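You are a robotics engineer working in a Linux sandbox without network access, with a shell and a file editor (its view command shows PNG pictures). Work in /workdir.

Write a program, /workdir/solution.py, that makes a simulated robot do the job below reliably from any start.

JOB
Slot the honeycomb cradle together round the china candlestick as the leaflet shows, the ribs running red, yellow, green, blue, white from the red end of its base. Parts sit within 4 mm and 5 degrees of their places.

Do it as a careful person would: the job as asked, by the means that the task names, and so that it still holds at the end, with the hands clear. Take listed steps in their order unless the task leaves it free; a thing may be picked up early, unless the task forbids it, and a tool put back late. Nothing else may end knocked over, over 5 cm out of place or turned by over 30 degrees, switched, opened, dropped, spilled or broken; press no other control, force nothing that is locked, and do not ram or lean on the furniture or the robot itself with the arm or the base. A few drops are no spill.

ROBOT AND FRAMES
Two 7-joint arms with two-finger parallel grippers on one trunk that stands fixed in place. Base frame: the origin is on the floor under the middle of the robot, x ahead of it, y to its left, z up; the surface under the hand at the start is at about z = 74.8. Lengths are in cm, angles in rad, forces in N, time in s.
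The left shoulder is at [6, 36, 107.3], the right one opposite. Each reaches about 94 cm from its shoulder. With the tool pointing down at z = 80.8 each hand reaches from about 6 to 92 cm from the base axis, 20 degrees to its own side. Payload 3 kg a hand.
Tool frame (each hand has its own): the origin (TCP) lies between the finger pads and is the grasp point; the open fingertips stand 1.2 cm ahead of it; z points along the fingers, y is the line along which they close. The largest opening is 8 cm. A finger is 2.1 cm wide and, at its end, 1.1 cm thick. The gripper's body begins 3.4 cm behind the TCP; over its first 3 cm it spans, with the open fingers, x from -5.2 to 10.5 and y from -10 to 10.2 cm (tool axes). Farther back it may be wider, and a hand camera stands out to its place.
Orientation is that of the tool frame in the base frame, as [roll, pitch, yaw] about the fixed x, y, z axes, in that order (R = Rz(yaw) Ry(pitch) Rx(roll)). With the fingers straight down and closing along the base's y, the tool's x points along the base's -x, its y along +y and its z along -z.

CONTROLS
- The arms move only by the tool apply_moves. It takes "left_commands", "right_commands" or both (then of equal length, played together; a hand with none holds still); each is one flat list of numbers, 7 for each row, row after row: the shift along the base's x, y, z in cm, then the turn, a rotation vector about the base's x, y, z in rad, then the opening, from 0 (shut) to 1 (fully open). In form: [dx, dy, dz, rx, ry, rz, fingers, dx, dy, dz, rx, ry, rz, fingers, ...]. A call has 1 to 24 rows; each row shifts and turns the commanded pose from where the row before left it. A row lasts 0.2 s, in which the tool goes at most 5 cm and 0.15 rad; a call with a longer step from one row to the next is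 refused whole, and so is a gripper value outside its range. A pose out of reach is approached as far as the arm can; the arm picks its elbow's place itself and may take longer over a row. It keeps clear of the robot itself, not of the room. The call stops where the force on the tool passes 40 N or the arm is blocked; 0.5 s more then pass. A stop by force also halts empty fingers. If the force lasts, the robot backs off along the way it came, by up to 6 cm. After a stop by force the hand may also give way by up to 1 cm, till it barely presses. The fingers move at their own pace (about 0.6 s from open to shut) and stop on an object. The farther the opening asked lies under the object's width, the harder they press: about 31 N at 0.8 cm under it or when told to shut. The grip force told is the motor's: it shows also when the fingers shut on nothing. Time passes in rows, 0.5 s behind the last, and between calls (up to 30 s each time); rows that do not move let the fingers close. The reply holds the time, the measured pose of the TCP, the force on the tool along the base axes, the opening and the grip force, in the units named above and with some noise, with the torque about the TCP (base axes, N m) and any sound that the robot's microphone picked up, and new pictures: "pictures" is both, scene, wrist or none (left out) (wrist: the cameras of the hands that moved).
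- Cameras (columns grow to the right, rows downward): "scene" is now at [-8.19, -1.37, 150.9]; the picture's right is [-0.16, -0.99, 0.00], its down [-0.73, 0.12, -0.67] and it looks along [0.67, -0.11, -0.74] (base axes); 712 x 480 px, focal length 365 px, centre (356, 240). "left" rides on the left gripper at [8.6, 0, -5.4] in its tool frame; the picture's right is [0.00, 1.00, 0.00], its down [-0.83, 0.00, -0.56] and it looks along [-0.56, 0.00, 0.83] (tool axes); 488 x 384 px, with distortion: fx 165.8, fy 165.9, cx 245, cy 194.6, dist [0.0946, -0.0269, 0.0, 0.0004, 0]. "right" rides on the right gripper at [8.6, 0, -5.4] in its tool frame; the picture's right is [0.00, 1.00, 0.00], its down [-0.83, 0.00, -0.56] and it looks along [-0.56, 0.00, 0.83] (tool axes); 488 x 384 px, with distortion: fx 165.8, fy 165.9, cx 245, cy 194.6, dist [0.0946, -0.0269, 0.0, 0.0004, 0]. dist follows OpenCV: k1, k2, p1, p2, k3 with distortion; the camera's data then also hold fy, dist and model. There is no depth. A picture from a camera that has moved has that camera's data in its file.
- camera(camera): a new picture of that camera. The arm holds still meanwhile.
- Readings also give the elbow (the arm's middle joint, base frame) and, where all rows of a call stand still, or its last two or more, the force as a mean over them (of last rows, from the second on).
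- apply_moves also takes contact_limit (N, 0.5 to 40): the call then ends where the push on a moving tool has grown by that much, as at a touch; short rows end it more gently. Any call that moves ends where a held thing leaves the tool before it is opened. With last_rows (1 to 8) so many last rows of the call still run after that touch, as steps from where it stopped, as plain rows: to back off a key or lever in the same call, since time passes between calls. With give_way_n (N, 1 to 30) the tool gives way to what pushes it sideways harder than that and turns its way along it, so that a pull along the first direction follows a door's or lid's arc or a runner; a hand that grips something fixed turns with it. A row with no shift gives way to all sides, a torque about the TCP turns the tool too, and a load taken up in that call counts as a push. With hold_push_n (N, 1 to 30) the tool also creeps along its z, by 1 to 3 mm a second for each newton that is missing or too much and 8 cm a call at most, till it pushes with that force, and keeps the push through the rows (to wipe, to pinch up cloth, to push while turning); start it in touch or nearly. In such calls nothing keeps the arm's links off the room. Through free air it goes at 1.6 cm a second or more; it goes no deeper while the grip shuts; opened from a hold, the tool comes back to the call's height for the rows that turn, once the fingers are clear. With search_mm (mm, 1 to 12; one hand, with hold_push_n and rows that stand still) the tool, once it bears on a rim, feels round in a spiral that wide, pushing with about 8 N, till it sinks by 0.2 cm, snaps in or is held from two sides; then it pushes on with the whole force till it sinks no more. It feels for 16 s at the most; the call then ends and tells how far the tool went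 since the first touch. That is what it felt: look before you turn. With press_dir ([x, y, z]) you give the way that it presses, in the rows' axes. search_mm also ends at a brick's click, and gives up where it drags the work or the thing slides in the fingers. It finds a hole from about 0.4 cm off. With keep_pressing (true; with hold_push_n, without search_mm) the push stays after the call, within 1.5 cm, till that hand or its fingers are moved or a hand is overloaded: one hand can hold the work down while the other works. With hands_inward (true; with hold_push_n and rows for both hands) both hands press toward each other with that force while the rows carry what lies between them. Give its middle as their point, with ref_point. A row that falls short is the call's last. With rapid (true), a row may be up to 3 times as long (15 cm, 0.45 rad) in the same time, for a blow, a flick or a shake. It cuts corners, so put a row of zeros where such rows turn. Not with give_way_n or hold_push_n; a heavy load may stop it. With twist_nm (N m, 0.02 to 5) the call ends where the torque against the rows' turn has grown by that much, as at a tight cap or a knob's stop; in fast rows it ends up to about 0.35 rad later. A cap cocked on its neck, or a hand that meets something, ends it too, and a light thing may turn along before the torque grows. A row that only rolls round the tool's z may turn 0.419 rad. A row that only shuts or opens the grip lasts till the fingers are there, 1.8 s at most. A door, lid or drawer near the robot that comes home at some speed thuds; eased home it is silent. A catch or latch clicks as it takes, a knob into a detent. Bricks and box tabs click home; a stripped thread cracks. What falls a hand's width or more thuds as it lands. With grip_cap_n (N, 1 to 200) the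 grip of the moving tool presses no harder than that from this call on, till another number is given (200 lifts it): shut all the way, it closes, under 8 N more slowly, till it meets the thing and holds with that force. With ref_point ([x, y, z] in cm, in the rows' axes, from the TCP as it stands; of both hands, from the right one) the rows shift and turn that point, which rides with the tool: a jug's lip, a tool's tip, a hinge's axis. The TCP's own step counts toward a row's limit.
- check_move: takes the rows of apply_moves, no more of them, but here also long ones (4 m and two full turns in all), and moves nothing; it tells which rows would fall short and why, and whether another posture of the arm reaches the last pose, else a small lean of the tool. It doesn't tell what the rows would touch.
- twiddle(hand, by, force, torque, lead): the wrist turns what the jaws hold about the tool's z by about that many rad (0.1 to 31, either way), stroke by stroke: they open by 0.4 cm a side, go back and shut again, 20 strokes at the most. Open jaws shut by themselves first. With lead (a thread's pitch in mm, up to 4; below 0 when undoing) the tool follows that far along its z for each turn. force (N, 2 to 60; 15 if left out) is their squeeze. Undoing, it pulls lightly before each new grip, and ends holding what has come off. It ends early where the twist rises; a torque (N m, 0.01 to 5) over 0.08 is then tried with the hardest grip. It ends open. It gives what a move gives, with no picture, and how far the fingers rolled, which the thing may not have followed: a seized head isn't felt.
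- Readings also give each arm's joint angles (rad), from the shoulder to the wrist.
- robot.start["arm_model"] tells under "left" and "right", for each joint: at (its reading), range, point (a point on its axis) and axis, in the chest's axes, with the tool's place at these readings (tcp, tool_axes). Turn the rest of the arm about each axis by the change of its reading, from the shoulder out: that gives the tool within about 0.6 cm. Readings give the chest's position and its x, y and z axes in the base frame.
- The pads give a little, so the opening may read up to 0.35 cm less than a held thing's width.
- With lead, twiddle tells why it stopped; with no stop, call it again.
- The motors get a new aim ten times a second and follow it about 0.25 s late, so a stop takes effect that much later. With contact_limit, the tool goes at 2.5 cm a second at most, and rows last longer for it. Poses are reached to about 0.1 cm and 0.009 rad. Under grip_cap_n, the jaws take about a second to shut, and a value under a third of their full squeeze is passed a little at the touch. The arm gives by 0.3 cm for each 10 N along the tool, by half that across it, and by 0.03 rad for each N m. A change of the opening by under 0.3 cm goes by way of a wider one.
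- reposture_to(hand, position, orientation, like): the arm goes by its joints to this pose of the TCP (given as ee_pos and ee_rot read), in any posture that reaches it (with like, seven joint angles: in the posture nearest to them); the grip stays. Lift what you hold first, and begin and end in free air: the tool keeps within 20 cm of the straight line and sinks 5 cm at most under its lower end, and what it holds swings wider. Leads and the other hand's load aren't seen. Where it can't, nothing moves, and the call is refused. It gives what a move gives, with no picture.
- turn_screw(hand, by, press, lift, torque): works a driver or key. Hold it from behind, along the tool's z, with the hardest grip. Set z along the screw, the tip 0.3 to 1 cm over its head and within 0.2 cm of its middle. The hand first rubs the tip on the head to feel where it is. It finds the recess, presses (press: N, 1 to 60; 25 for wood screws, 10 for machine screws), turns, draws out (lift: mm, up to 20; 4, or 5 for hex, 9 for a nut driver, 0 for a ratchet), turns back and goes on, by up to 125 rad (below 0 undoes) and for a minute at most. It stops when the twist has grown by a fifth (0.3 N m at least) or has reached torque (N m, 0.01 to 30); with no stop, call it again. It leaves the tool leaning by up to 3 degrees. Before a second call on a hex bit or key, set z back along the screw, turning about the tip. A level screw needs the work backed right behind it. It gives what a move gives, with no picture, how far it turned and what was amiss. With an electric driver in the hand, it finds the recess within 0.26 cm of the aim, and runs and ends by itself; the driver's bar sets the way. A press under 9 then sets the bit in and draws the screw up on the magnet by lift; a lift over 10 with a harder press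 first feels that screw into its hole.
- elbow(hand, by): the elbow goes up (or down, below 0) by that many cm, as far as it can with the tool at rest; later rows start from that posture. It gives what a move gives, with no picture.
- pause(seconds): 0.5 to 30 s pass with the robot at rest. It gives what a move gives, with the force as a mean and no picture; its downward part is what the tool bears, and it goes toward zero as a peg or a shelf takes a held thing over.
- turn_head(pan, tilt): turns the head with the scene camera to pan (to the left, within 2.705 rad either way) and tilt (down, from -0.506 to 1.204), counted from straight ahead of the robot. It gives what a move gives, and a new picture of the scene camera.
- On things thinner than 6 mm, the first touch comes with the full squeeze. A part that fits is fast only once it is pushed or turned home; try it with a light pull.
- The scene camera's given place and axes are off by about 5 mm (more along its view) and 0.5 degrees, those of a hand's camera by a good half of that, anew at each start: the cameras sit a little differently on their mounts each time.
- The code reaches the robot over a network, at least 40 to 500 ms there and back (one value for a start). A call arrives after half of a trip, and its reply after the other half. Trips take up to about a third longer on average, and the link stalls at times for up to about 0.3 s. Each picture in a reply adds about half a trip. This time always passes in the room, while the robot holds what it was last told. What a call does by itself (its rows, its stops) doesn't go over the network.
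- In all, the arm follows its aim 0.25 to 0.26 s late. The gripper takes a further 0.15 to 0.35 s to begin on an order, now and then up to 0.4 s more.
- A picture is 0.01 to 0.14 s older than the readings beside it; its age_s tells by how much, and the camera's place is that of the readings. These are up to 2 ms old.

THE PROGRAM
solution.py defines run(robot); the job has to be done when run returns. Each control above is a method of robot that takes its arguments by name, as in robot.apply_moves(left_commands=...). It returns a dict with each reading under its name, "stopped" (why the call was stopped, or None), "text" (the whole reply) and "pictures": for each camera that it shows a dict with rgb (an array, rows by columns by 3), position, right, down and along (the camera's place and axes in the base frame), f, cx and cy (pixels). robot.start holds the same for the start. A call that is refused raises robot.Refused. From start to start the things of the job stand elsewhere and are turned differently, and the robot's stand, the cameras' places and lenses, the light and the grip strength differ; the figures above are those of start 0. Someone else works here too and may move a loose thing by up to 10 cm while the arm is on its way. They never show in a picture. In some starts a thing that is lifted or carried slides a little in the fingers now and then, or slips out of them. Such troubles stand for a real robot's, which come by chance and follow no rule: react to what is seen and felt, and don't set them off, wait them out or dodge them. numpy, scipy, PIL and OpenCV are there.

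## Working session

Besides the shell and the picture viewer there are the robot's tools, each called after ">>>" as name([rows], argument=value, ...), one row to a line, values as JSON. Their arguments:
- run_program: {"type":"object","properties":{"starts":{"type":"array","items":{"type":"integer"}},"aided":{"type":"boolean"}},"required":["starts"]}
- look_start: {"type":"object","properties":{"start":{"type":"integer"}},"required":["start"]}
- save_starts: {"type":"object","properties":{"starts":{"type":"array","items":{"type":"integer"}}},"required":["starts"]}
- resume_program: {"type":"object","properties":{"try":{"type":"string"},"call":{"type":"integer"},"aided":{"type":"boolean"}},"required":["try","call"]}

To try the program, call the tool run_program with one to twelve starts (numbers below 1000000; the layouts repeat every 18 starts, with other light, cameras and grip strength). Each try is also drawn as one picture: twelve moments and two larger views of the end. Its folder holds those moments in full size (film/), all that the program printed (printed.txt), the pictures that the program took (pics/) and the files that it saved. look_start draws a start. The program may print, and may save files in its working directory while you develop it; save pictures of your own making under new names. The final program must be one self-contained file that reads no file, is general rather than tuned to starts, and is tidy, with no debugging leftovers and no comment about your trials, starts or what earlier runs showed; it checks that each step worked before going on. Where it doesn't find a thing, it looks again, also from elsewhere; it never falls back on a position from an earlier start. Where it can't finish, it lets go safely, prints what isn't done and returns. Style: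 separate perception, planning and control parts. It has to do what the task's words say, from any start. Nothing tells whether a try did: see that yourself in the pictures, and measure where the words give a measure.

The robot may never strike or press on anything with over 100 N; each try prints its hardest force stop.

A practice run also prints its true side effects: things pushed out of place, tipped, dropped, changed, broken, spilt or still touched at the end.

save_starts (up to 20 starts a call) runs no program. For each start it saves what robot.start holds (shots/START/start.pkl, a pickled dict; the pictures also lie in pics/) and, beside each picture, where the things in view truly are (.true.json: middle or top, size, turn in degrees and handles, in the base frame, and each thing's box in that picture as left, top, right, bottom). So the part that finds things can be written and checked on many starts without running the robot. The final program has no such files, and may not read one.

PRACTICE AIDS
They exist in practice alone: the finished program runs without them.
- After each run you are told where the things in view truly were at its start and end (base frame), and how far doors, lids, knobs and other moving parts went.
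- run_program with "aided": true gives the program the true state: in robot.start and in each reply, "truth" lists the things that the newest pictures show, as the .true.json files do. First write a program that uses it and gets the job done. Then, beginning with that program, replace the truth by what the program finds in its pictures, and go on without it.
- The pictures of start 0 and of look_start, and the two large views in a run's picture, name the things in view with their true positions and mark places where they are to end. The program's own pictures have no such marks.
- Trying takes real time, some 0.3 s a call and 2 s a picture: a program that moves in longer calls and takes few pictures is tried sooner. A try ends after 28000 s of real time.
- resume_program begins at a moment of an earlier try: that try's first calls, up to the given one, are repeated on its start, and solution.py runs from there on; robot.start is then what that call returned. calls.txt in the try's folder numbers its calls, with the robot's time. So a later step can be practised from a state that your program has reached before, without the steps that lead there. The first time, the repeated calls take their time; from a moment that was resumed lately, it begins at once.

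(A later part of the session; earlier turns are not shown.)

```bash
        for kind in ("wall", "lower", "stick", "upper", "rail"):
            parts = [part for part in self.bench.parts if part.kind == kind]
            if kind in ("wall", "rail"):
                parts.sort(key=lambda part: np.inf if part.pose is None else part.pose[0, 3])
            for part in parts:
                self.fit(part)

    def finish(self):
        """Sets down whatever a hand still holds, and takes both hands away."""
        for hand in HANDS if self.bench else ():
            if self.arms.opening[hand] == 0 and self.arms.width(hand) > 0.5:
                self.arms.feel(hand, raised(self.arms.pose(hand), -25.0), 4.0, 0.6)
                self.arms.grip(hand, self.arms.width(hand) + SLACK)
                self.arms.rise(hand, 12.0)
            self.park(hand)


def run(robot):
    job = Job(robot)
    try:
        job.assemble()
        print("The cradle stands round the candlestick.")
    except (GiveUp, robot.Refused) as trouble:
        parts = job.bench.parts if job.bench else []
        print(f"Stopped: {trouble}.  Not in place:", ", ".join(p.name for p in parts if not p.seated) or "all parts")
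    job.finish()
EOF
python3 - <<'EOF'
s=open('/workdir/src/a_head.py').read()
s=s.replace('''SIDE = {"left": 1, "right": -1}
''','''SIDE = {"left": 1, "right": -1}
OTHER = {"left": "right", "right": "left"}
''')
s=s.replace('''DOWN = turn(''','''def levelled(pose):
    return shift(*pose[:3, 3]) @ turn("z", heading(pose[:3, 0]))


DOWN = turn(''')
open('/workdir/src/a_head.py','w').write(s)
s=open('/workdir/src/b_kit.py').read()
s=s.replace('''    def solid(self, pose=None):''','''    @property
    def width(self):
        """How far apart the fingers stand when they hold it."""
        return 4.3 if self.kind == "stick" else 1.0

    def solid(self, pose=None):''')
s=s.replace('''BASE_LEVEL = 76.3''','''WORK_AREA = 25, 95, -50, 50  # from and to along x and along y
BASE_LEVEL = 76.3''')
s=s.replace('''class Bench:''','''def sits_within(part, error, tolerance):
    """Whether a part with this pose in its seat's frame is near enough to it, in its middle and at both ends."""
    points = part.shape.bounds.mean(0) + np.outer((0, -1, 1), (part.shape.bounds[1, 0], 0, 0))
    middle, *ends = np.linalg.norm(apply(error, points) - points, axis=1)
    return middle < tolerance and max(ends) < 0.6


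class Bench:''')
open('/workdir/src/b_kit.py','w').write(s)
s=open('/workdir/src/c_perception.py').read()
s=s.replace('''    Returns it with its uncertainty in cm and with the features' places."""''','''    Returns it with the features' places."""''')
s=s.replace('''    spread = 0.4 * np.sqrt(np.diag(np.linalg.pinv(fit.jac.T @ fit.jac))[:3].max())
''','').replace("return mount(change), spread, (","return mount(change), (")
s=s.replace('''        fit = least_squares(lambda x: np.append(misses(x)[good], x * np.repeat((0.3, 15), 3)), change,
                            loss="cauchy", f_scale=tolerance / 4)
        change = fit.x
''','''        change = least_squares(lambda x: np.append(misses(x)[good], x * np.repeat((0.3, 15), 3)), change,
                               loss="cauchy", f_scale=tolerance / 4).x
''')
s=s.replace('''def seat_error(''','''def still_there(part, view, others):
    trial = replace(part)
    adjust([[trial]], [view], others, STANDING_PLAY)
    if DEBUG: print('   still', round(support(trial, [view], others), 2))
    return support(trial, [view], others) > 0.7 * SURE


def seat_error(''')
s=s.replace('''def find_leaflet(''','''def likely_leaflet(bench):
    """A box round all the room behind the base in which the leaflet's board may stand."""
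    return boxes(shift(*bench.spot(19, 0, BENCH_LEVEL)) @ turn("y", 27), (0, 12, -44, 13, 0, LEAFLET[1]))


def find_leaflet(''')
open('/workdir/src/c_perception.py','w').write(s)
s=open('/workdir/src/d_plan.py').read()
s=s.replace('''    @property
    def place(self):
        return self.goal @ self.grasp
''','''    @property
    def approach(self):
        return raised(self.pick, 2.0 + self.opening / 2)

    @property
    def lifted(self):
        return shift(*2.5 * unit(self.source[:3, 2] + (0, 0, 1))) @ self.pick

    @property
    def place(self):
        return self.goal @ self.grasp

    def hover(self, entry):
        return raised(self.place, entry + 1.6)
''')
s=s.replace('''    width = 4.5 if is_stick else 1.0
''','').replace("width + SLACK","part.width + SLACK")
s=s.replace('''def viewpoint(''','''def stick_shoves(seat, offset):
    """Strokes of the shut fingers that bring the candlestick's end from this offset back to its place."""
    side = np.sign(offset)
    return [[seat @ shift(side * along, 0, 1.9) @ turn("z", flip) @ DOWN for along in (13.4 + abs(offset), 12.35)]
            for flip in (0, 180)]


def viewpoint(''')
open('/workdir/src/d_plan.py','w').write(s)
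EOF
cat > dev/trace.py <<'EOF'
# ---------------------------------------------------------------- development trace
import time as _time
DEBUG = type('Sink', (), {'append': lambda s, x: None})()
KIND={'wall':'wall','lower':'lower','upper':'upper','rail':'rail','candlestick':'stick','cradle base':'base'}
def kind_of(t):
    for k,v in KIND.items():
        if k in t['name']: return v,(t['name'].split('-')[0] if 'taped' in t['name'] else '')
def _report(rec, word, part, pose=None):
    pose = part.pose if pose is None else pose
    L=[t for t in rec.truth or [] if kind_of(t)==(part.kind,part.colour)]
    if pose is None or not L: return print('  ', word, part.name, 'no pose' if pose is None else pose[:3, 3])
    c=apply(pose,[0,0,BOARD[part.kind][1]/2 if part.kind in BOARD else 0]); t=min(L,key=lambda t:np.linalg.norm(t['centre']-c)); d=t['centre']-c
    print('  ',word,part.name,'true off',d,'yaw',t['yaw'],round(heading(pose[:3,0]),1),'tilt',t.get('tilt'),'!!!' if np.linalg.norm(d)>0.3 else '')
_plain_run = run
def run(robot):
    np.set_printoptions(suppress=True,linewidth=200,precision=2,legacy='1.25')
    rec=Recorder(robot); out=sys.stdout; sys.stdout=open('dev.txt','w',buffering=1); notes=[]
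    def wrap(name, after=None, tag=True):
        f=getattr(Job,name)
        def g(self,*a,**k):
            old=rec.tag; rec.job=self
            if tag: rec.tag=name
            if name in('fit','search','correct'): print('=====',name,[x.name for x in a if isinstance(x,Part)])
            if name in('search','correct'): notes.append((name,[x.name for x in a if isinstance(x,Part)][0]))
            try: r=f(self,*a,**k)
            finally: rec.tag=old
            if after: after(self,r,*a)
            if name in('pick_up','deliver','prepare','lower') and not r: print('   FAILED',name); notes.append((name,[x.name for x in a if isinstance(x,Part)][0]))
            return r
        setattr(Job,name,g)
    def plan(s,p,part,goals,*a):
        if p is None: return print('   NO PLAN')
        h=p.hand; G=p.grasp
        print('   plan',h,'at',G[:3,3],'z',G[:3,2],'yaw',round(split_yaw(h,p.pick)[0]),round(split_yaw(h,p.place)[0]),'lean',np.degrees(p.source[:2,2]),np.degrees(p.goal[:2,2]),'cost',round(p.cost,1),'stretch',round(stretch(h,p.pick),1),round(stretch(h,p.place),1),'bend',round(bend(h,p.pick),2),round(bend(h,p.place),2))
    def surveyed(s,r):
        rec.truth=rec.known
        for p in [s.bench.base]+s.bench.parts: _report(rec,'survey',p)
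        print('   mounts',[s.mounts[h][:3,3] for h in HANDS])
    for n in('park','search','lower','correct','free_rails','let_go','look_closely'): wrap(n)
    wrap('survey',surveyed); wrap('choose',plan,False); wrap('prepare',lambda s,r,part,g:_report(rec,'prepared',part)); wrap('pick_up'); wrap('deliver')
    wrap('fit',lambda s,r,part:_report(rec,'RESULT',part))
    try: _plain_run(rec)
    finally:
        rec.save(); sys.stdout.close(); sys.stdout=out
        print(notes,[l[:200] for l in open('dev.txt') if l.startswith(('Stopped','The cradle'))],rec.n,'calls',round(_time.process_time()),'s cpu')
EOF
python3 - <<'EOF'
s=open('/workdir/dev/recorder.py').read()
s=s.replace("s.n = 0; s.keep","s.n = 0; s.known = []; s.keep")
s=s.replace("s.truth = o['truth']\n","""
            s.truth = o['truth']; s.known = o['truth'] + [t for t in s.known if not any(u['name'] == t['name'] and np.linalg.norm(np.subtract(u['centre'], t['centre'])) < 1 for u in o['truth'])]
""")
s=s.replace("np.round(o[h+'_joint angles'][3:], 1)","np.round(o[h+'_joint angles'], 1)").replace("            if name == 'check_move'","            if name == 'reposture_to': print('   REPOSTURE', args['hand'], o[args['hand']+'_joint angles'])\n            if name == 'check_move'")
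open('/workdir/dev/recorder.py','w').write(s)
EOF
cat > dev/mkdev.sh <<'EOF'
#!/bin/sh
cd /workdir; dev/mk.sh src/a_head.py src/b_kit.py src/c_perception.py src/d_plan.py src/e_control.py src/f_job.py dev/recorder.py dev/trace.py
EOF
chmod +x dev/mkdev.sh; dev/mkdev.sh; sed -i "s/'d_plan','e_control'))/'d_plan','e_control','f_job'))/" dev/data.py
cat > dev/plantest.py <<'EOF'
import sys,time; sys.path.insert(0,'/workdir/dev')
from util import *
from sol import *
cal=pickle.load(open('/workdir/dev/cal.pkl','rb'))
for run in sys.argv[1:]:
    R=records(run); n=max(k for k,r in enumerate(R) if r['tag']=='survey')+1; P=truth_parts(R,n)
    B=Bench([p for p in P if p.kind=='base'][0]); B.fixtures=[B.blanket(8),likely_leaflet(B)]; print(run,B.cradle[:3,3])
    own=B.parts; t=time.time()
    for h in HANDS:
        at=parking(h,B.cradle[1,3]); o=[]
        for x,y,H,yaw,tilt in SURVEY:
            for k,M in enumerate(itertools.islice(viewpoints(h,B.spot(x,y*SIDE[h],0),H,B,-yaw*SIDE[h],tilt),10)):
                w=route(h,at,M,B,8)
                if w: at=M; o.append((k,len(w),round(split_yaw(h,M)[0]),round(np.degrees(np.arccos(-M[2,2]))))); break
            else: o.append(None)
        print('  ',h,o,'%.0fs'%(time.time()-t))
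    B.parts=[p for p in P if p.kind!='base']; B.fixtures=[find_leaflet(np.vstack([cal[run,h][1] for h in HANDS]),B)]
    def show(p,goals):
        t0=time.time(); o=transfers(p,goals,B); t1=time.time()
        for k,plan in enumerate(o[:60]):
            h=plan.hand;G=plan.grasp
            b=route(h,plan.lifted,plan.hover(ENTRY[p.kind]),B,plan.opening,p,G); a=b and route(h,parking(h,B.cradle[1,3]),plan.approach,B,8)
            if a:
                print('  ',p.name,h[0],k,'of',len(o),'at',G[0,3].round(1),'tilt',round(np.degrees(np.arccos(-G[2,2]))),'yaw',round(split_yaw(h,plan.pick)[0]),round(split_yaw(h,plan.place)[0]),'lean',round(np.degrees(np.arccos(min(1,plan.source[2,2])))),'cost',round(plan.cost,1),'bend',round(bend(h,plan.pick),2),round(bend(h,plan.place),2),'t %.0f %.0f'%(t1-t0,time.time()-t1),len(b),round(b[0][2,3]-76.3))
                p.pose=min(goals,key=lambda g:np.linalg.norm(g[:3,3]-plan.goal[:3,3])); return
        print('  ',p.name,'NONE',len(o))
    for r in [p for p in B.parts if p.kind=='rail']:
        if shut_in(r,r.pose,B):
            sp=[s for s in standing_spots(B) if not shut_in(r,s,B)]; print('   stage',len(sp)); show(r,sp)
    for kind in ('wall','lower','stick','upper','rail'):
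        parts=sorted([p for p in B.parts if p.kind==kind],key=lambda p:COLOURS.index(p.colour) if p.colour else p.pose[0,3])
        for i,p in enumerate(parts): show(p,[B.cradle@seats(kind,p.colour)[i if kind in('wall','rail') else 0]])
EOF
export OMP_NUM_THREADS=1 OPENBLAS_NUM_THREADS=1
python3 dev/plantest.py 008_start{3,16} >/tmp/o1 2>&1 & python3 dev/plantest.py 008_start11 >/tmp/o2 2>&1; wait; cat /tmp/o1 /tmp/o2
```

```text
008_start3 [58.3  0.5 76.3]
   left [(0, 5, 0, 22), (0, 3, 0, 0), (0, 3, -30, 0), (0, 3, -70, 10), (0, 3, -90, 22), (0, 3, -135, 22), (0, 3, -120, 34), (0, 3, -150, 22), (0, 3, -170, 22), (0, 3, -150, 10)] 2s
   right [(0, 3, 0, 22), (0, 3, 0, 0), (0, 3, 30, 0), (0, 3, 70, 10), (0, 3, 90, 22), (0, 3, 135, 22), (0, 3, 120, 34), (0, 3, 180, 22), (0, 3, 170, 22), (0, 3, 150, 10)] 4s
   side wall l 0 of 715 at -2.2 tilt 0 yaw -90 -90 lean 0 cost 4.4 bend 0.81 0.76 t 6 1 3 17
   side wall l 0 of 1215 at -2.2 tilt 0 yaw -90 -90 lean 0 cost 2.8 bend 0.88 0.6 t 5 1 3 20
   red lower rib l 0 of 28 at 7.2 tilt 28 yaw 0 0 lean 0 cost 7.9 bend 1.24 1.4 t 1 0 5 11
   yellow lower rib NONE 0
   green lower rib r 0 of 60 at -7.2 tilt 28 yaw 180 0 lean 0 cost 8.0 bend 0.37 1.54 t 1 1 5 17
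   blue lower rib r 0 of 18 at -7.2 tilt 28 yaw 180 0 lean 0 cost 9.2 bend 0.67 1.46 t 1 1 3 17
   white lower rib r 0 of 140 at -7.2 tilt 28 yaw 180 0 lean 0 cost 7.5 bend 0.55 1.4 t 1 1 3 17
   candlestick r 0 of 1 at 0.7 tilt 0 yaw 90 90 lean 0 cost 2.3 bend 0.65 0.64 t 0 1 5 14
   red upper rib r 0 of 72 at 0.0 tilt 0 yaw 0 0 lean 0 cost 3.6 bend 0.4 0.84 t 4 0 5 11
   yellow upper rib r 0 of 194 at 0.0 tilt 0 yaw 0 0 lean 0 cost 3.5 bend 0.38 0.78 t 3 0 5 11
   green upper rib r 0 of 352 at 0.0 tilt 0 yaw 0 0 lean 0 cost 3.4 bend 0.39 0.73 t 2 0 5 11
   blue upper rib l 0 of 214 at -7.2 tilt 22 yaw -180 -180 lean 0 cost 6.6 bend 0.44 0.22 t 3 1 3 17
   white upper rib r 0 of 632 at 0.0 tilt 0 yaw 0 0 lean 0 cost 1.9 bend 0.37 0.64 t 3 0 5 11
   top rail l 0 of 1 at 5.5 tilt 10 yaw 9 -90 lean 30 cost 15.8 bend 0.11 0.62 t 3 1 5 17
   top rail l 0 of 48 at 10.6 tilt 35 yaw -106 -90 lean 0 cost 9.5 bend 0.95 0.27 t 4 1 3 17
008_start16 [68.3  0.5 76.3]
   left [(0, 3, 0, 22), (0, 3, 0, 0), (0, 3, -30, 0), (0, 3, -70, 10), (0, 3, -90, 22), (0, 3, -135, 22), (0, 3, -150, 34), (0, 3, -180, 22), (0, 3, -170, 22), (0, 3, -150, 10)] 4s
   right [(0, 3, 0, 22), (0, 3, 0, 0), (0, 3, 30, 0), (0, 3, 70, 10), (0, 3, 90, 22), (0, 3, 135, 22), (0, 3, 150, 34), (0, 3, 180, 22), (0, 3, 170, 22), (0, 3, 150, 10)] 8s
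   side wall l 0 of 221 at -2.2 tilt 0 yaw -90 -90 lean 4 cost 5.4 bend 0.98 0.98 t 3 1 3 17
   side wall l 0 of 126 at -2.2 tilt 0 yaw -90 -90 lean 10 cost 5.3 bend 0.87 0.75 t 3 1 3 20
   red lower rib r 0 of 10 at -7.2 tilt 28 yaw 180 180 lean 0 cost 8.9 bend 0.58 0.22 t 0 1 3 17
   yellow lower rib NONE 0
   green lower rib NONE 0
   blue lower rib l 0 of 10 at 7.2 tilt 28 yaw 0 -180 lean 0 cost 11.1 bend 1.56 0.11 t 0 1 3 17
   white lower rib l 0 of 56 at 7.2 tilt 28 yaw 0 -180 lean 0 cost 9.1 bend 1.56 0.19 t 1 1 3 17
   candlestick NONE 0
   red upper rib r 0 of 43 at 0.0 tilt 0 yaw 0 0 lean 0 cost 3.9 bend 0.57 1.06 t 2 0 5 11
   yellow upper rib r 0 of 133 at 0.0 tilt 0 yaw 0 0 lean 0 cost 3.8 bend 0.55 0.98 t 2 0 5 11
   green upper rib r 0 of 183 at 0.0 tilt 0 yaw 0 0 lean 0 cost 3.8 bend 0.56 0.91 t 3 0 5 11
   blue upper rib l 0 of 135 at -7.2 tilt 22 yaw -180 -180 lean 0 cost 6.1 bend 0.56 0.32 t 2 1 3 17
   white upper rib r 0 of 456 at 0.0 tilt 0 yaw 0 0 lean 0 cost 2.2 bend 0.55 0.8 t 2 0 5 11
   top rail l 0 of 32 at -2.6 tilt 0 yaw -90 -90 lean 0 cost 5.2 bend 0.84 0.95 t 3 1 3 17
   top rail l 0 of 60 at -2.6 tilt 0 yaw -90 -90 lean 0 cost 3.7 bend 0.94 0.82 t 3 1 3 17
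008_start11 [43.3  0.5 76.3]
   left [(0, 5, 0, 22), (0, 3, 0, 0), (0, 3, -30, 0), (0, 3, -70, 10), (0, 3, -90, 22), (0, 3, -135, 22), (0, 3, -120, 34), (0, 3, -150, 22), (0, 3, -170, 22), (0, 3, -150, 10)] 2s
   right [(0, 5, 0, 22), (0, 3, 0, 0), (0, 3, 30, 0), (0, 3, 70, 10), (0, 3, 90, 22), (0, 3, 135, 22), (0, 3, 120, 34), (0, 3, 150, 22), (0, 3, 170, 22), (0, 3, 150, 10)] 4s
   side wall l 0 of 803 at -2.2 tilt 0 yaw -90 -90 lean 0 cost 3.9 bend 0.53 0.55 t 6 1 3 17
   side wall l 0 of 1405 at -2.2 tilt 0 yaw -90 -90 lean 0 cost 2.3 bend 0.57 0.43 t 5 1 3 20
   red lower rib l 0 of 36 at 7.2 tilt 28 yaw 0 0 lean 0 cost 7.3 bend 0.95 1.06 t 1 0 5 11
   yellow lower rib r 0 of 54 at -7.2 tilt 28 yaw 180 0 lean 0 cost 9.0 bend 0.69 1.16 t 1 1 3 17
   green lower rib r 0 of 96 at -7.2 tilt 28 yaw 180 0 lean 0 cost 7.2 bend 0.34 1.11 t 1 1 3 17
   blue lower rib l 0 of 112 at 7.2 tilt 28 yaw 0 0 lean 0 cost 7.5 bend 0.95 1.15 t 1 0 5 11
   white lower rib l 0 of 194 at 7.2 tilt 28 yaw 0 0 lean 0 cost 6.0 bend 0.94 1.19 t 2 0 5 11
   candlestick r 0 of 1 at 0.7 tilt 0 yaw 90 90 lean 0 cost 1.7 bend 0.37 0.44 t 0 1 5 14
   red upper rib l 0 of 118 at 0.0 tilt 0 yaw 0 0 lean 0 cost 3.5 bend 0.77 0.47 t 4 1 3 17
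   yellow upper rib l 0 of 388 at 0.0 tilt 0 yaw 0 0 lean 0 cost 4.2 bend 1.08 0.5 t 4 1 3 17
   green upper rib l 0 of 526 at 0.0 tilt 0 yaw 0 0 lean 0 cost 3.6 bend 0.84 0.54 t 4 1 3 17
   blue upper rib l 0 of 358 at -7.2 tilt 22 yaw -180 -180 lean 0 cost 6.6 bend 0.37 0.18 t 4 0 3 17
   white upper rib l 0 of 1063 at 0.0 tilt 0 yaw 0 0 lean 0 cost 2.3 bend 0.94 0.62 t 6 1 3 17
   top rail l 0 of 126 at 2.6 tilt 0 yaw -90 -90 lean 0 cost 3.5 bend 0.32 0.61 t 4 0 5 11
   top rail l 0 of 144 at 2.6 tilt 0 yaw -89 -90 lean 0 cost 3.2 bend 0.8 0.51 t 3 1 5 17
```

```bash
cd /workdir; wc -l src/*.py dev/*.py; cat src/a_head.py src/b_kit.py
```

```text
   110 src/a_head.py
   217 src/b_kit.py
   475 src/c_perception.py
   280 src/d_plan.py
    99 src/e_control.py
   308 src/f_job.py
    15 dev/board.py
    19 dev/data.py
    26 dev/elbow.py
    87 dev/exp6.py
   122 dev/job7.py
   128 dev/job8.py
    32 dev/lib0.py
    53 dev/lib1.py
    70 dev/lib2.py
    24 dev/logshow.py
    33 dev/ortho.py
    32 dev/plantest.py
    31 dev/recorder.py
    50 dev/sfm.py
    15 dev/shelf.py
    16 dev/show.py
    20 dev/t1.py
     9 dev/t2.py
    12 dev/t_ba.py
    12 dev/t_cal.py
    30 dev/t_col.py
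    19 dev/t_det.py
    21 dev/t_feat.py
    38 dev/t_feat2.py
    48 dev/t_hand.py
    26 dev/t_loc.py
    19 dev/t_lu.py
    12 dev/t_ov.py
    29 dev/t_prop.py
    22 dev/t_rim.py
    13 dev/tl.py
    45 dev/trace.py
    25 dev/util.py
  2642 total
"""Slot the honeycomb cradle together round the china candlestick.

Lengths are in cm and angles in degrees unless a name says otherwise.  A pose is a 4 x 4 matrix in the
robot's base frame.  The file has five sections: geometry, the kit, perception, planning and control,
followed by the job that ties them together.
"""
import itertools
from dataclasses import dataclass, field, replace
from functools import cache

import cv2
import numpy as np
from scipy import ndimage
from scipy.interpolate import PchipInterpolator
from scipy.optimize import least_squares
from scipy.spatial.transform import Rotation

HANDS = ("left", "right")
SIDE = {"left": 1, "right": -1}
OTHER = {"left": "right", "right": "left"}


class GiveUp(Exception):
    """The job cannot be carried on."""


# ======================================================================================================
# Geometry
# ======================================================================================================

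def shift(x=0.0, y=0.0, z=0.0):
    pose = np.eye(4)
    pose[:3, 3] = x, y, z
    return pose


def turn(axis, degrees):
    pose = np.eye(4)
    pose[:3, :3] = Rotation.from_euler(axis, degrees, degrees=True).as_matrix()
    return pose


def make_pose(position, rotation):
    pose = shift(*position)
    pose[:3, :3] = rotation
    return pose


def inverse(pose):
    return make_pose(-pose[:3, :3].T @ pose[:3, 3], pose[:3, :3].T)


def apply(pose, points):
    return np.asarray(points, float) @ pose[:3, :3].T + pose[:3, 3]


def raised(pose, height):
    return shift(z=height) @ pose


def rotvec(rotation):
    return Rotation.from_matrix(rotation).as_rotvec()


def matrix(vector):
    return Rotation.from_rotvec(vector).as_matrix()


def unit(vectors):
    return vectors / np.maximum(np.linalg.norm(vectors, axis=-1, keepdims=True), 1e-9)


def heading(vector):
    return np.degrees(np.arctan2(vector[1], vector[0]))


def levelled(pose):
    return shift(*pose[:3, 3]) @ turn("z", heading(pose[:3, 0]))


DOWN = turn("y", 180)  # fingers straight down, closing along y, the camera on the robot's side


def boxes(pose, spans):
    """Boxes given as (x0, x1, y0, y1, z0, z1) in a frame, as rows of centre, half sizes and axes."""
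    spans = np.reshape(np.asarray(spans, float), (-1, 3, 2))
    axes = np.tile(pose[:3, :3].T.ravel(), (len(spans), 1))
    return np.hstack([apply(pose, spans.mean(2)), np.diff(spans)[..., 0] / 2, axes])


def gap(first, second, far=3.0):
    """The least clearance between two sets of boxes, below zero where they overlap, at most far."""
    if not len(first) or not len(second):
        return far
    bounds = [np.einsum("ni,nij->nj", b[:, 3:6], np.abs(b[:, 6:]).reshape(-1, 3, 3)) for b in (first, second)]
    apart = np.abs(first[:, None, :3] - second[:, :3]) - bounds[0][:, None] - bounds[1]
    i, j = np.nonzero(apart.max(2) < far)
    if not len(i):
        return far
    a, b = first[i], second[j]
    axes_a, axes_b = a[:, 6:].reshape(-1, 3, 3), b[:, 6:].reshape(-1, 3, 3)
    crossed = unit(np.cross(axes_a[:, :, None], axes_b[:, None]).reshape(-1, 9, 3))
    normals = np.concatenate([axes_a, axes_b, crossed], 1)
    clear = np.abs(normals @ (a[:, :3] - b[:, :3])[..., None])
    for box, axes in ((a, axes_a), (b, axes_b)):
        clear -= np.abs(normals @ axes.transpose(0, 2, 1)) @ box[:, 3:6, None]
    clear[np.linalg.norm(normals, axis=2) < 0.5] = -np.inf
    return min(far, clear.max(1).min())


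# ======================================================================================================
# The kit: shapes of the parts and their places in the cradle
# ======================================================================================================
# The cradle's frame lies in the middle of the base's top, x from the red end to the white end, z up.
# A board's frame lies in the middle of its lower edge, x along it, y across it, z up.
# The candlestick's frame lies in the middle of its axis, x from the foot to the socket.

COLOURS = ("red", "yellow", "green", "blue", "white")
STATIONS = (-9.0, -4.5, 0.0, 4.5, 9.0)
BOARD = {"wall": (13.3, 9.2), "lower": (7.5, 5.0), "upper": (7.5, 5.2), "rail": (11.2, 3.6)}  # half length, height
WORK_AREA = 25, 95, -50, 50  # from and to along x and along y
BASE_LEVEL = 76.3  # about how high the base's top lies
BENCH_LEVEL, RACK_LEVEL, REST_LEVEL = -2.3, -1.5, 2.0  # from there: the bench, the racks' floors, the candlestick's axis
LEAFLET = 42.0, 27.0  # the board's width and height
STICK_PROFILE = np.array([
    (-11.5, 2.0), (-11.2, 2.08), (-10.3, 1.65), (-9.0, 1.9), (-7.0, 2.5), (-4.8, 2.9), (-2.0, 2.5), (0.0, 2.05),
    (2.0, 1.5), (4.0, 1.13), (6.0, 0.92), (8.3, 0.8), (9.5, 0.9), (10.5, 1.45), (11.5, 1.55)])
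BOWS = dict(zip(COLOURS, (2.0, 2.95, 2.3, 1.35, 0.9)))  # radii of the ribs' cut-outs
TAPE = 5.85, 2.4  # where a rib's tapes begin, counted from its middle, and how far down they reach


def outline(kind, colour):
    """The corners of a board's face."""
    half, height = BOARD[kind]

    def notches(places, depth):
        return [(place + x, z) for place in places for x, z in
                ((-0.85, 0), (-0.55, 0.3), (-0.55, depth), (0.55, depth), (0.55, 0.3), (0.85, 0))]

    bow = [(-BOWS.get(colour, 0) * np.cos(a), BOWS.get(colour, 0) * np.sin(a)) for a in np.linspace(0, np.pi, 9)]
    bottom, top = {"wall": ([], notches(STATIONS, 7.2)), "lower": (notches((-5, 5), 2.0), bow),
                   "upper": (bow, notches((-2.8, 2.8), 0.9)), "rail": (notches(STATIONS, 1.3), [])}[kind]
    return np.array([(-half, 0), *bottom, (half, 0), (half, height), *[(-x, height - z) for x, z in top],
                     (-half, height)])


class Shape:
    """The edges of a thing, as points with directions, and the room that it fills."""

    def __init__(self, lines, bounds):
        self.bounds, points, directions = np.array(bounds, float), [], []
        for a, b in ((np.array(a, float), np.array(b, float)) for line in lines for a, b in zip(line, line[1:])):
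            count = int(np.linalg.norm(b - a) / 0.3)
            points += [a + (k + 0.5) / count * (b - a) for k in range(count)]
            directions += [unit(b - a)] * count
        self.points, self.directions = np.array(points), np.array(directions)

    def edges(self, eye):
        """Points on the edges, each with the way across the edge as seen from the eye."""
        across = np.cross(self.directions, unit(self.points - eye))
        plain = np.linalg.norm(across, axis=1) > 0.25
        return self.points[plain], unit(across[plain])

    def contains(self, points):
        return np.ones(points.shape[:-1], bool)

    def hides(self, points, eye):
        """Which of the points lie behind the thing."""
        ways = np.where(np.abs(eye - points) < 1e-6, 1e-6, eye - points)
        cuts = (self.bounds[:, None] + [[[0.02]], [[-0.02]]] - points) / ways
        enter, leave = np.maximum(cuts.min(0).max(1), 0), np.minimum(cuts.max(0).min(1), 1)
        hidden = leave > enter
        if hidden.any():
            steps = enter[hidden, None] + (leave - enter)[hidden, None] * np.arange(14) / 13
            hidden[hidden] = self.contains(points[hidden, None] + steps[..., None] * ways[hidden, None]).any(1)
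        return hidden


class BoardShape(Shape):
    def __init__(self, kind, colour):
        half, height = BOARD[kind]
        corners = outline(kind, colour)
        lines = [[(x, y, z) for x, z in (*corners, corners[0])] for y in (-0.5, 0.5)]
        lines += [[(x, -0.5, z), (x, 0.5, z)] for x, z in corners if z in (0, height)]
        for end in (-1, 1) if colour else ():
            inner, low = end * TAPE[0], height - TAPE[1]
            lines.append([(inner, -0.5, height), (inner, -0.5, low), (end * half, -0.5, low), (end * half, 0.5, low),
                          (inner, 0.5, low), (inner, 0.5, height), (inner, -0.5, height)])
        super().__init__(lines, [(-half, -0.5, 0), (half, 0.5, height)])
        above_rack = self.points[:, 2] > 1.2
        self.points, self.directions = self.points[above_rack], self.directions[above_rack]
        face = np.zeros((int(height * 50) + 1, int(half * 100) + 1), np.uint8)
        cv2.fillPoly(face, [np.int32((corners + (half, 0)) * 50)], 1)
        self.face = cv2.erode(face, np.ones((5, 5), np.uint8)) > 0

    def contains(self, points):
        cells = ((points - self.bounds[0]) * 50).astype(int)
        return self.face[cells[..., 2], cells[..., 0]]


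class StickShape(Shape):
    def __init__(self):
        self.radius = PchipInterpolator(*STICK_PROFILE.T)
        rings = [[(x, r * np.cos(a), r * np.sin(a)) for a in np.linspace(0, 2 * np.pi, 21)]
                 for x, r in STICK_PROFILE[[0, -1]]]
        super().__init__(rings, [(-11.5, -3, -3), (11.5, 3, 3)])

    def edges(self, eye):
        x = np.tile(np.arange(-11.3, 11.4, 0.2), 2)
        radius, slope = self.radius(x), self.radius(x, 1)
        cosine = (radius + slope * (eye[0] - x)) / np.hypot(*eye[1:])
        angle = np.arctan2(eye[2], eye[1]) + np.repeat((1, -1), len(x) // 2) * np.arccos(np.clip(cosine, -1, 1))
        points = np.column_stack([x, radius * np.cos(angle), radius * np.sin(angle)])[np.abs(cosine) < 1]
        across = unit(np.column_stack([-slope, np.cos(angle), np.sin(angle)]))[np.abs(cosine) < 1]
        return (np.vstack(both) for both in zip(super().edges(eye), (points, across)))

    def contains(self, points):
        return np.hypot(points[..., 1], points[..., 2]) < np.interp(points[..., 0], *STICK_PROFILE.T) - 0.12


def base_shape():
    def rectangle(x0, x1, y0, y1, z):
        return [(x0, y0, z), (x1, y0, z), (x1, y1, z), (x0, y1, z), (x0, y0, z)]

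    lines = [rectangle(-14.5, 14.5, -8.5, 8.5, 0), rectangle(-14.25, -11.75, -3.2, 3.2, 0)]
    return Shape(lines, [(-14.5, -8.5, -1.5), (14.5, 8.5, 0)])


@cache
def shape_of(kind, colour):
    return {"base": base_shape, "stick": StickShape}[kind]() if kind not in BOARD else BoardShape(kind, colour)


@dataclass(eq=False)
class Part:
    kind: str
    colour: str = ""
    pose: np.ndarray = None
    seated: bool = False

    @property
    def name(self):
        names = {"wall": "side wall", "lower": "lower rib", "upper": "upper rib", "rail": "top rail",
                 "stick": "candlestick", "base": "base"}
        return f"{self.colour} {names[self.kind]}".strip()

    @property
    def shape(self):
        return shape_of(self.kind, self.colour)

    @property
    def top(self):
        return apply(self.pose, (0, 0, self.shape.bounds[1, 2]))

    @property
    def width(self):
        """How far apart the fingers stand when they hold it."""
        return 4.3 if self.kind == "stick" else 1.0

    def solid(self, pose=None):
        """Boxes that enclose the part."""
        pose = self.pose if pose is None else pose
        if self.kind == "stick":
            return boxes(pose, [(a, b, -r, r, -r, r) for a, b, r in
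                                ((-11.5, -8.5, 2.1), (-8.5, -1.0, 2.9), (-1.0, 3.0, 2.3), (3.0, 11.5, 1.55))])
        if self.kind == "base":
            return boxes(pose, [(-16.5, 16.5, -10.5, 10.5, BENCH_LEVEL, 0), (10.8, 13.8, -6, 6, 0, 1.5),
                                (-13.8, -10.8, -6, 6, 0, 1.5)])
        return boxes(pose, self.shape.bounds.T)


def seats(kind, colour=""):
    """The places of this kind of part in the cradle's frame."""
    if kind == "wall":
        return [shift(y=5.0), shift(y=-5.0)]
    if kind == "rail":
        return [shift(y=2.8, z=8.0), shift(y=-2.8, z=8.0)]
    if kind == "stick":
        return [shift(z=5.0)]
    return [shift(STATIONS[COLOURS.index(colour)], 0, 5.0 if kind == "upper" else 0.0) @ turn("z", 90)]


def sits_within(part, error, tolerance):
    """Whether a part with this pose in its seat's frame is near enough to it, in its middle and at both ends."""
    points = part.shape.bounds.mean(0) + np.outer((0, -1, 1), (part.shape.bounds[1, 0], 0, 0))
    middle, *ends = np.linalg.norm(apply(error, points) - points, axis=1)
    return middle < tolerance and max(ends) < 0.6


class Bench:
    """What is known of the work place."""

    def __init__(self, base):
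        self.base, self.fixtures = base, []
        self.parts = [Part("wall"), Part("wall"), *(Part("lower", colour) for colour in COLOURS), Part("stick"),
                      *(Part("upper", colour) for colour in COLOURS), Part("rail"), Part("rail")]

    @property
    def cradle(self):
        return self.base.pose

    @property
    def level(self):
        return self.cradle[2, 3]

    @property
    def area(self):
        """The bench's top, from and to along x and along y."""
        return (*self.cradle[0, 3] + (-17, 44), *self.cradle[1, 3] + (-46, 46))

    def spot(self, ahead, left, up):
        """A point counted from the base's middle, along the robot's axes."""
        return self.cradle[:3, 3] + (ahead, left, up)

    def placed(self, without=None):
        """The things whose places are known."""
        return [part for part in (self.base, *self.parts) if part is not without and part.pose is not None]

    def blanket(self, height):
        """A box over the whole bench, for what may stand there unknown."""
        return boxes(shift(z=self.level), (*self.area, BENCH_LEVEL, height))

    def obstacles(self, without=None):
        """Boxes of all that stands on the bench.  The space beside the bench's rear part counts as taken."""
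        room = boxes(shift(*self.cradle[:3, 3]), [
            (-16, 60, -43, 43, -8, BENCH_LEVEL), (2, 60, 44, 90, -8, 70), (2, 60, -90, -50, -8, 70)])
        return np.vstack([room, *self.fixtures, *(part.solid() for part in self.placed(without))])
```

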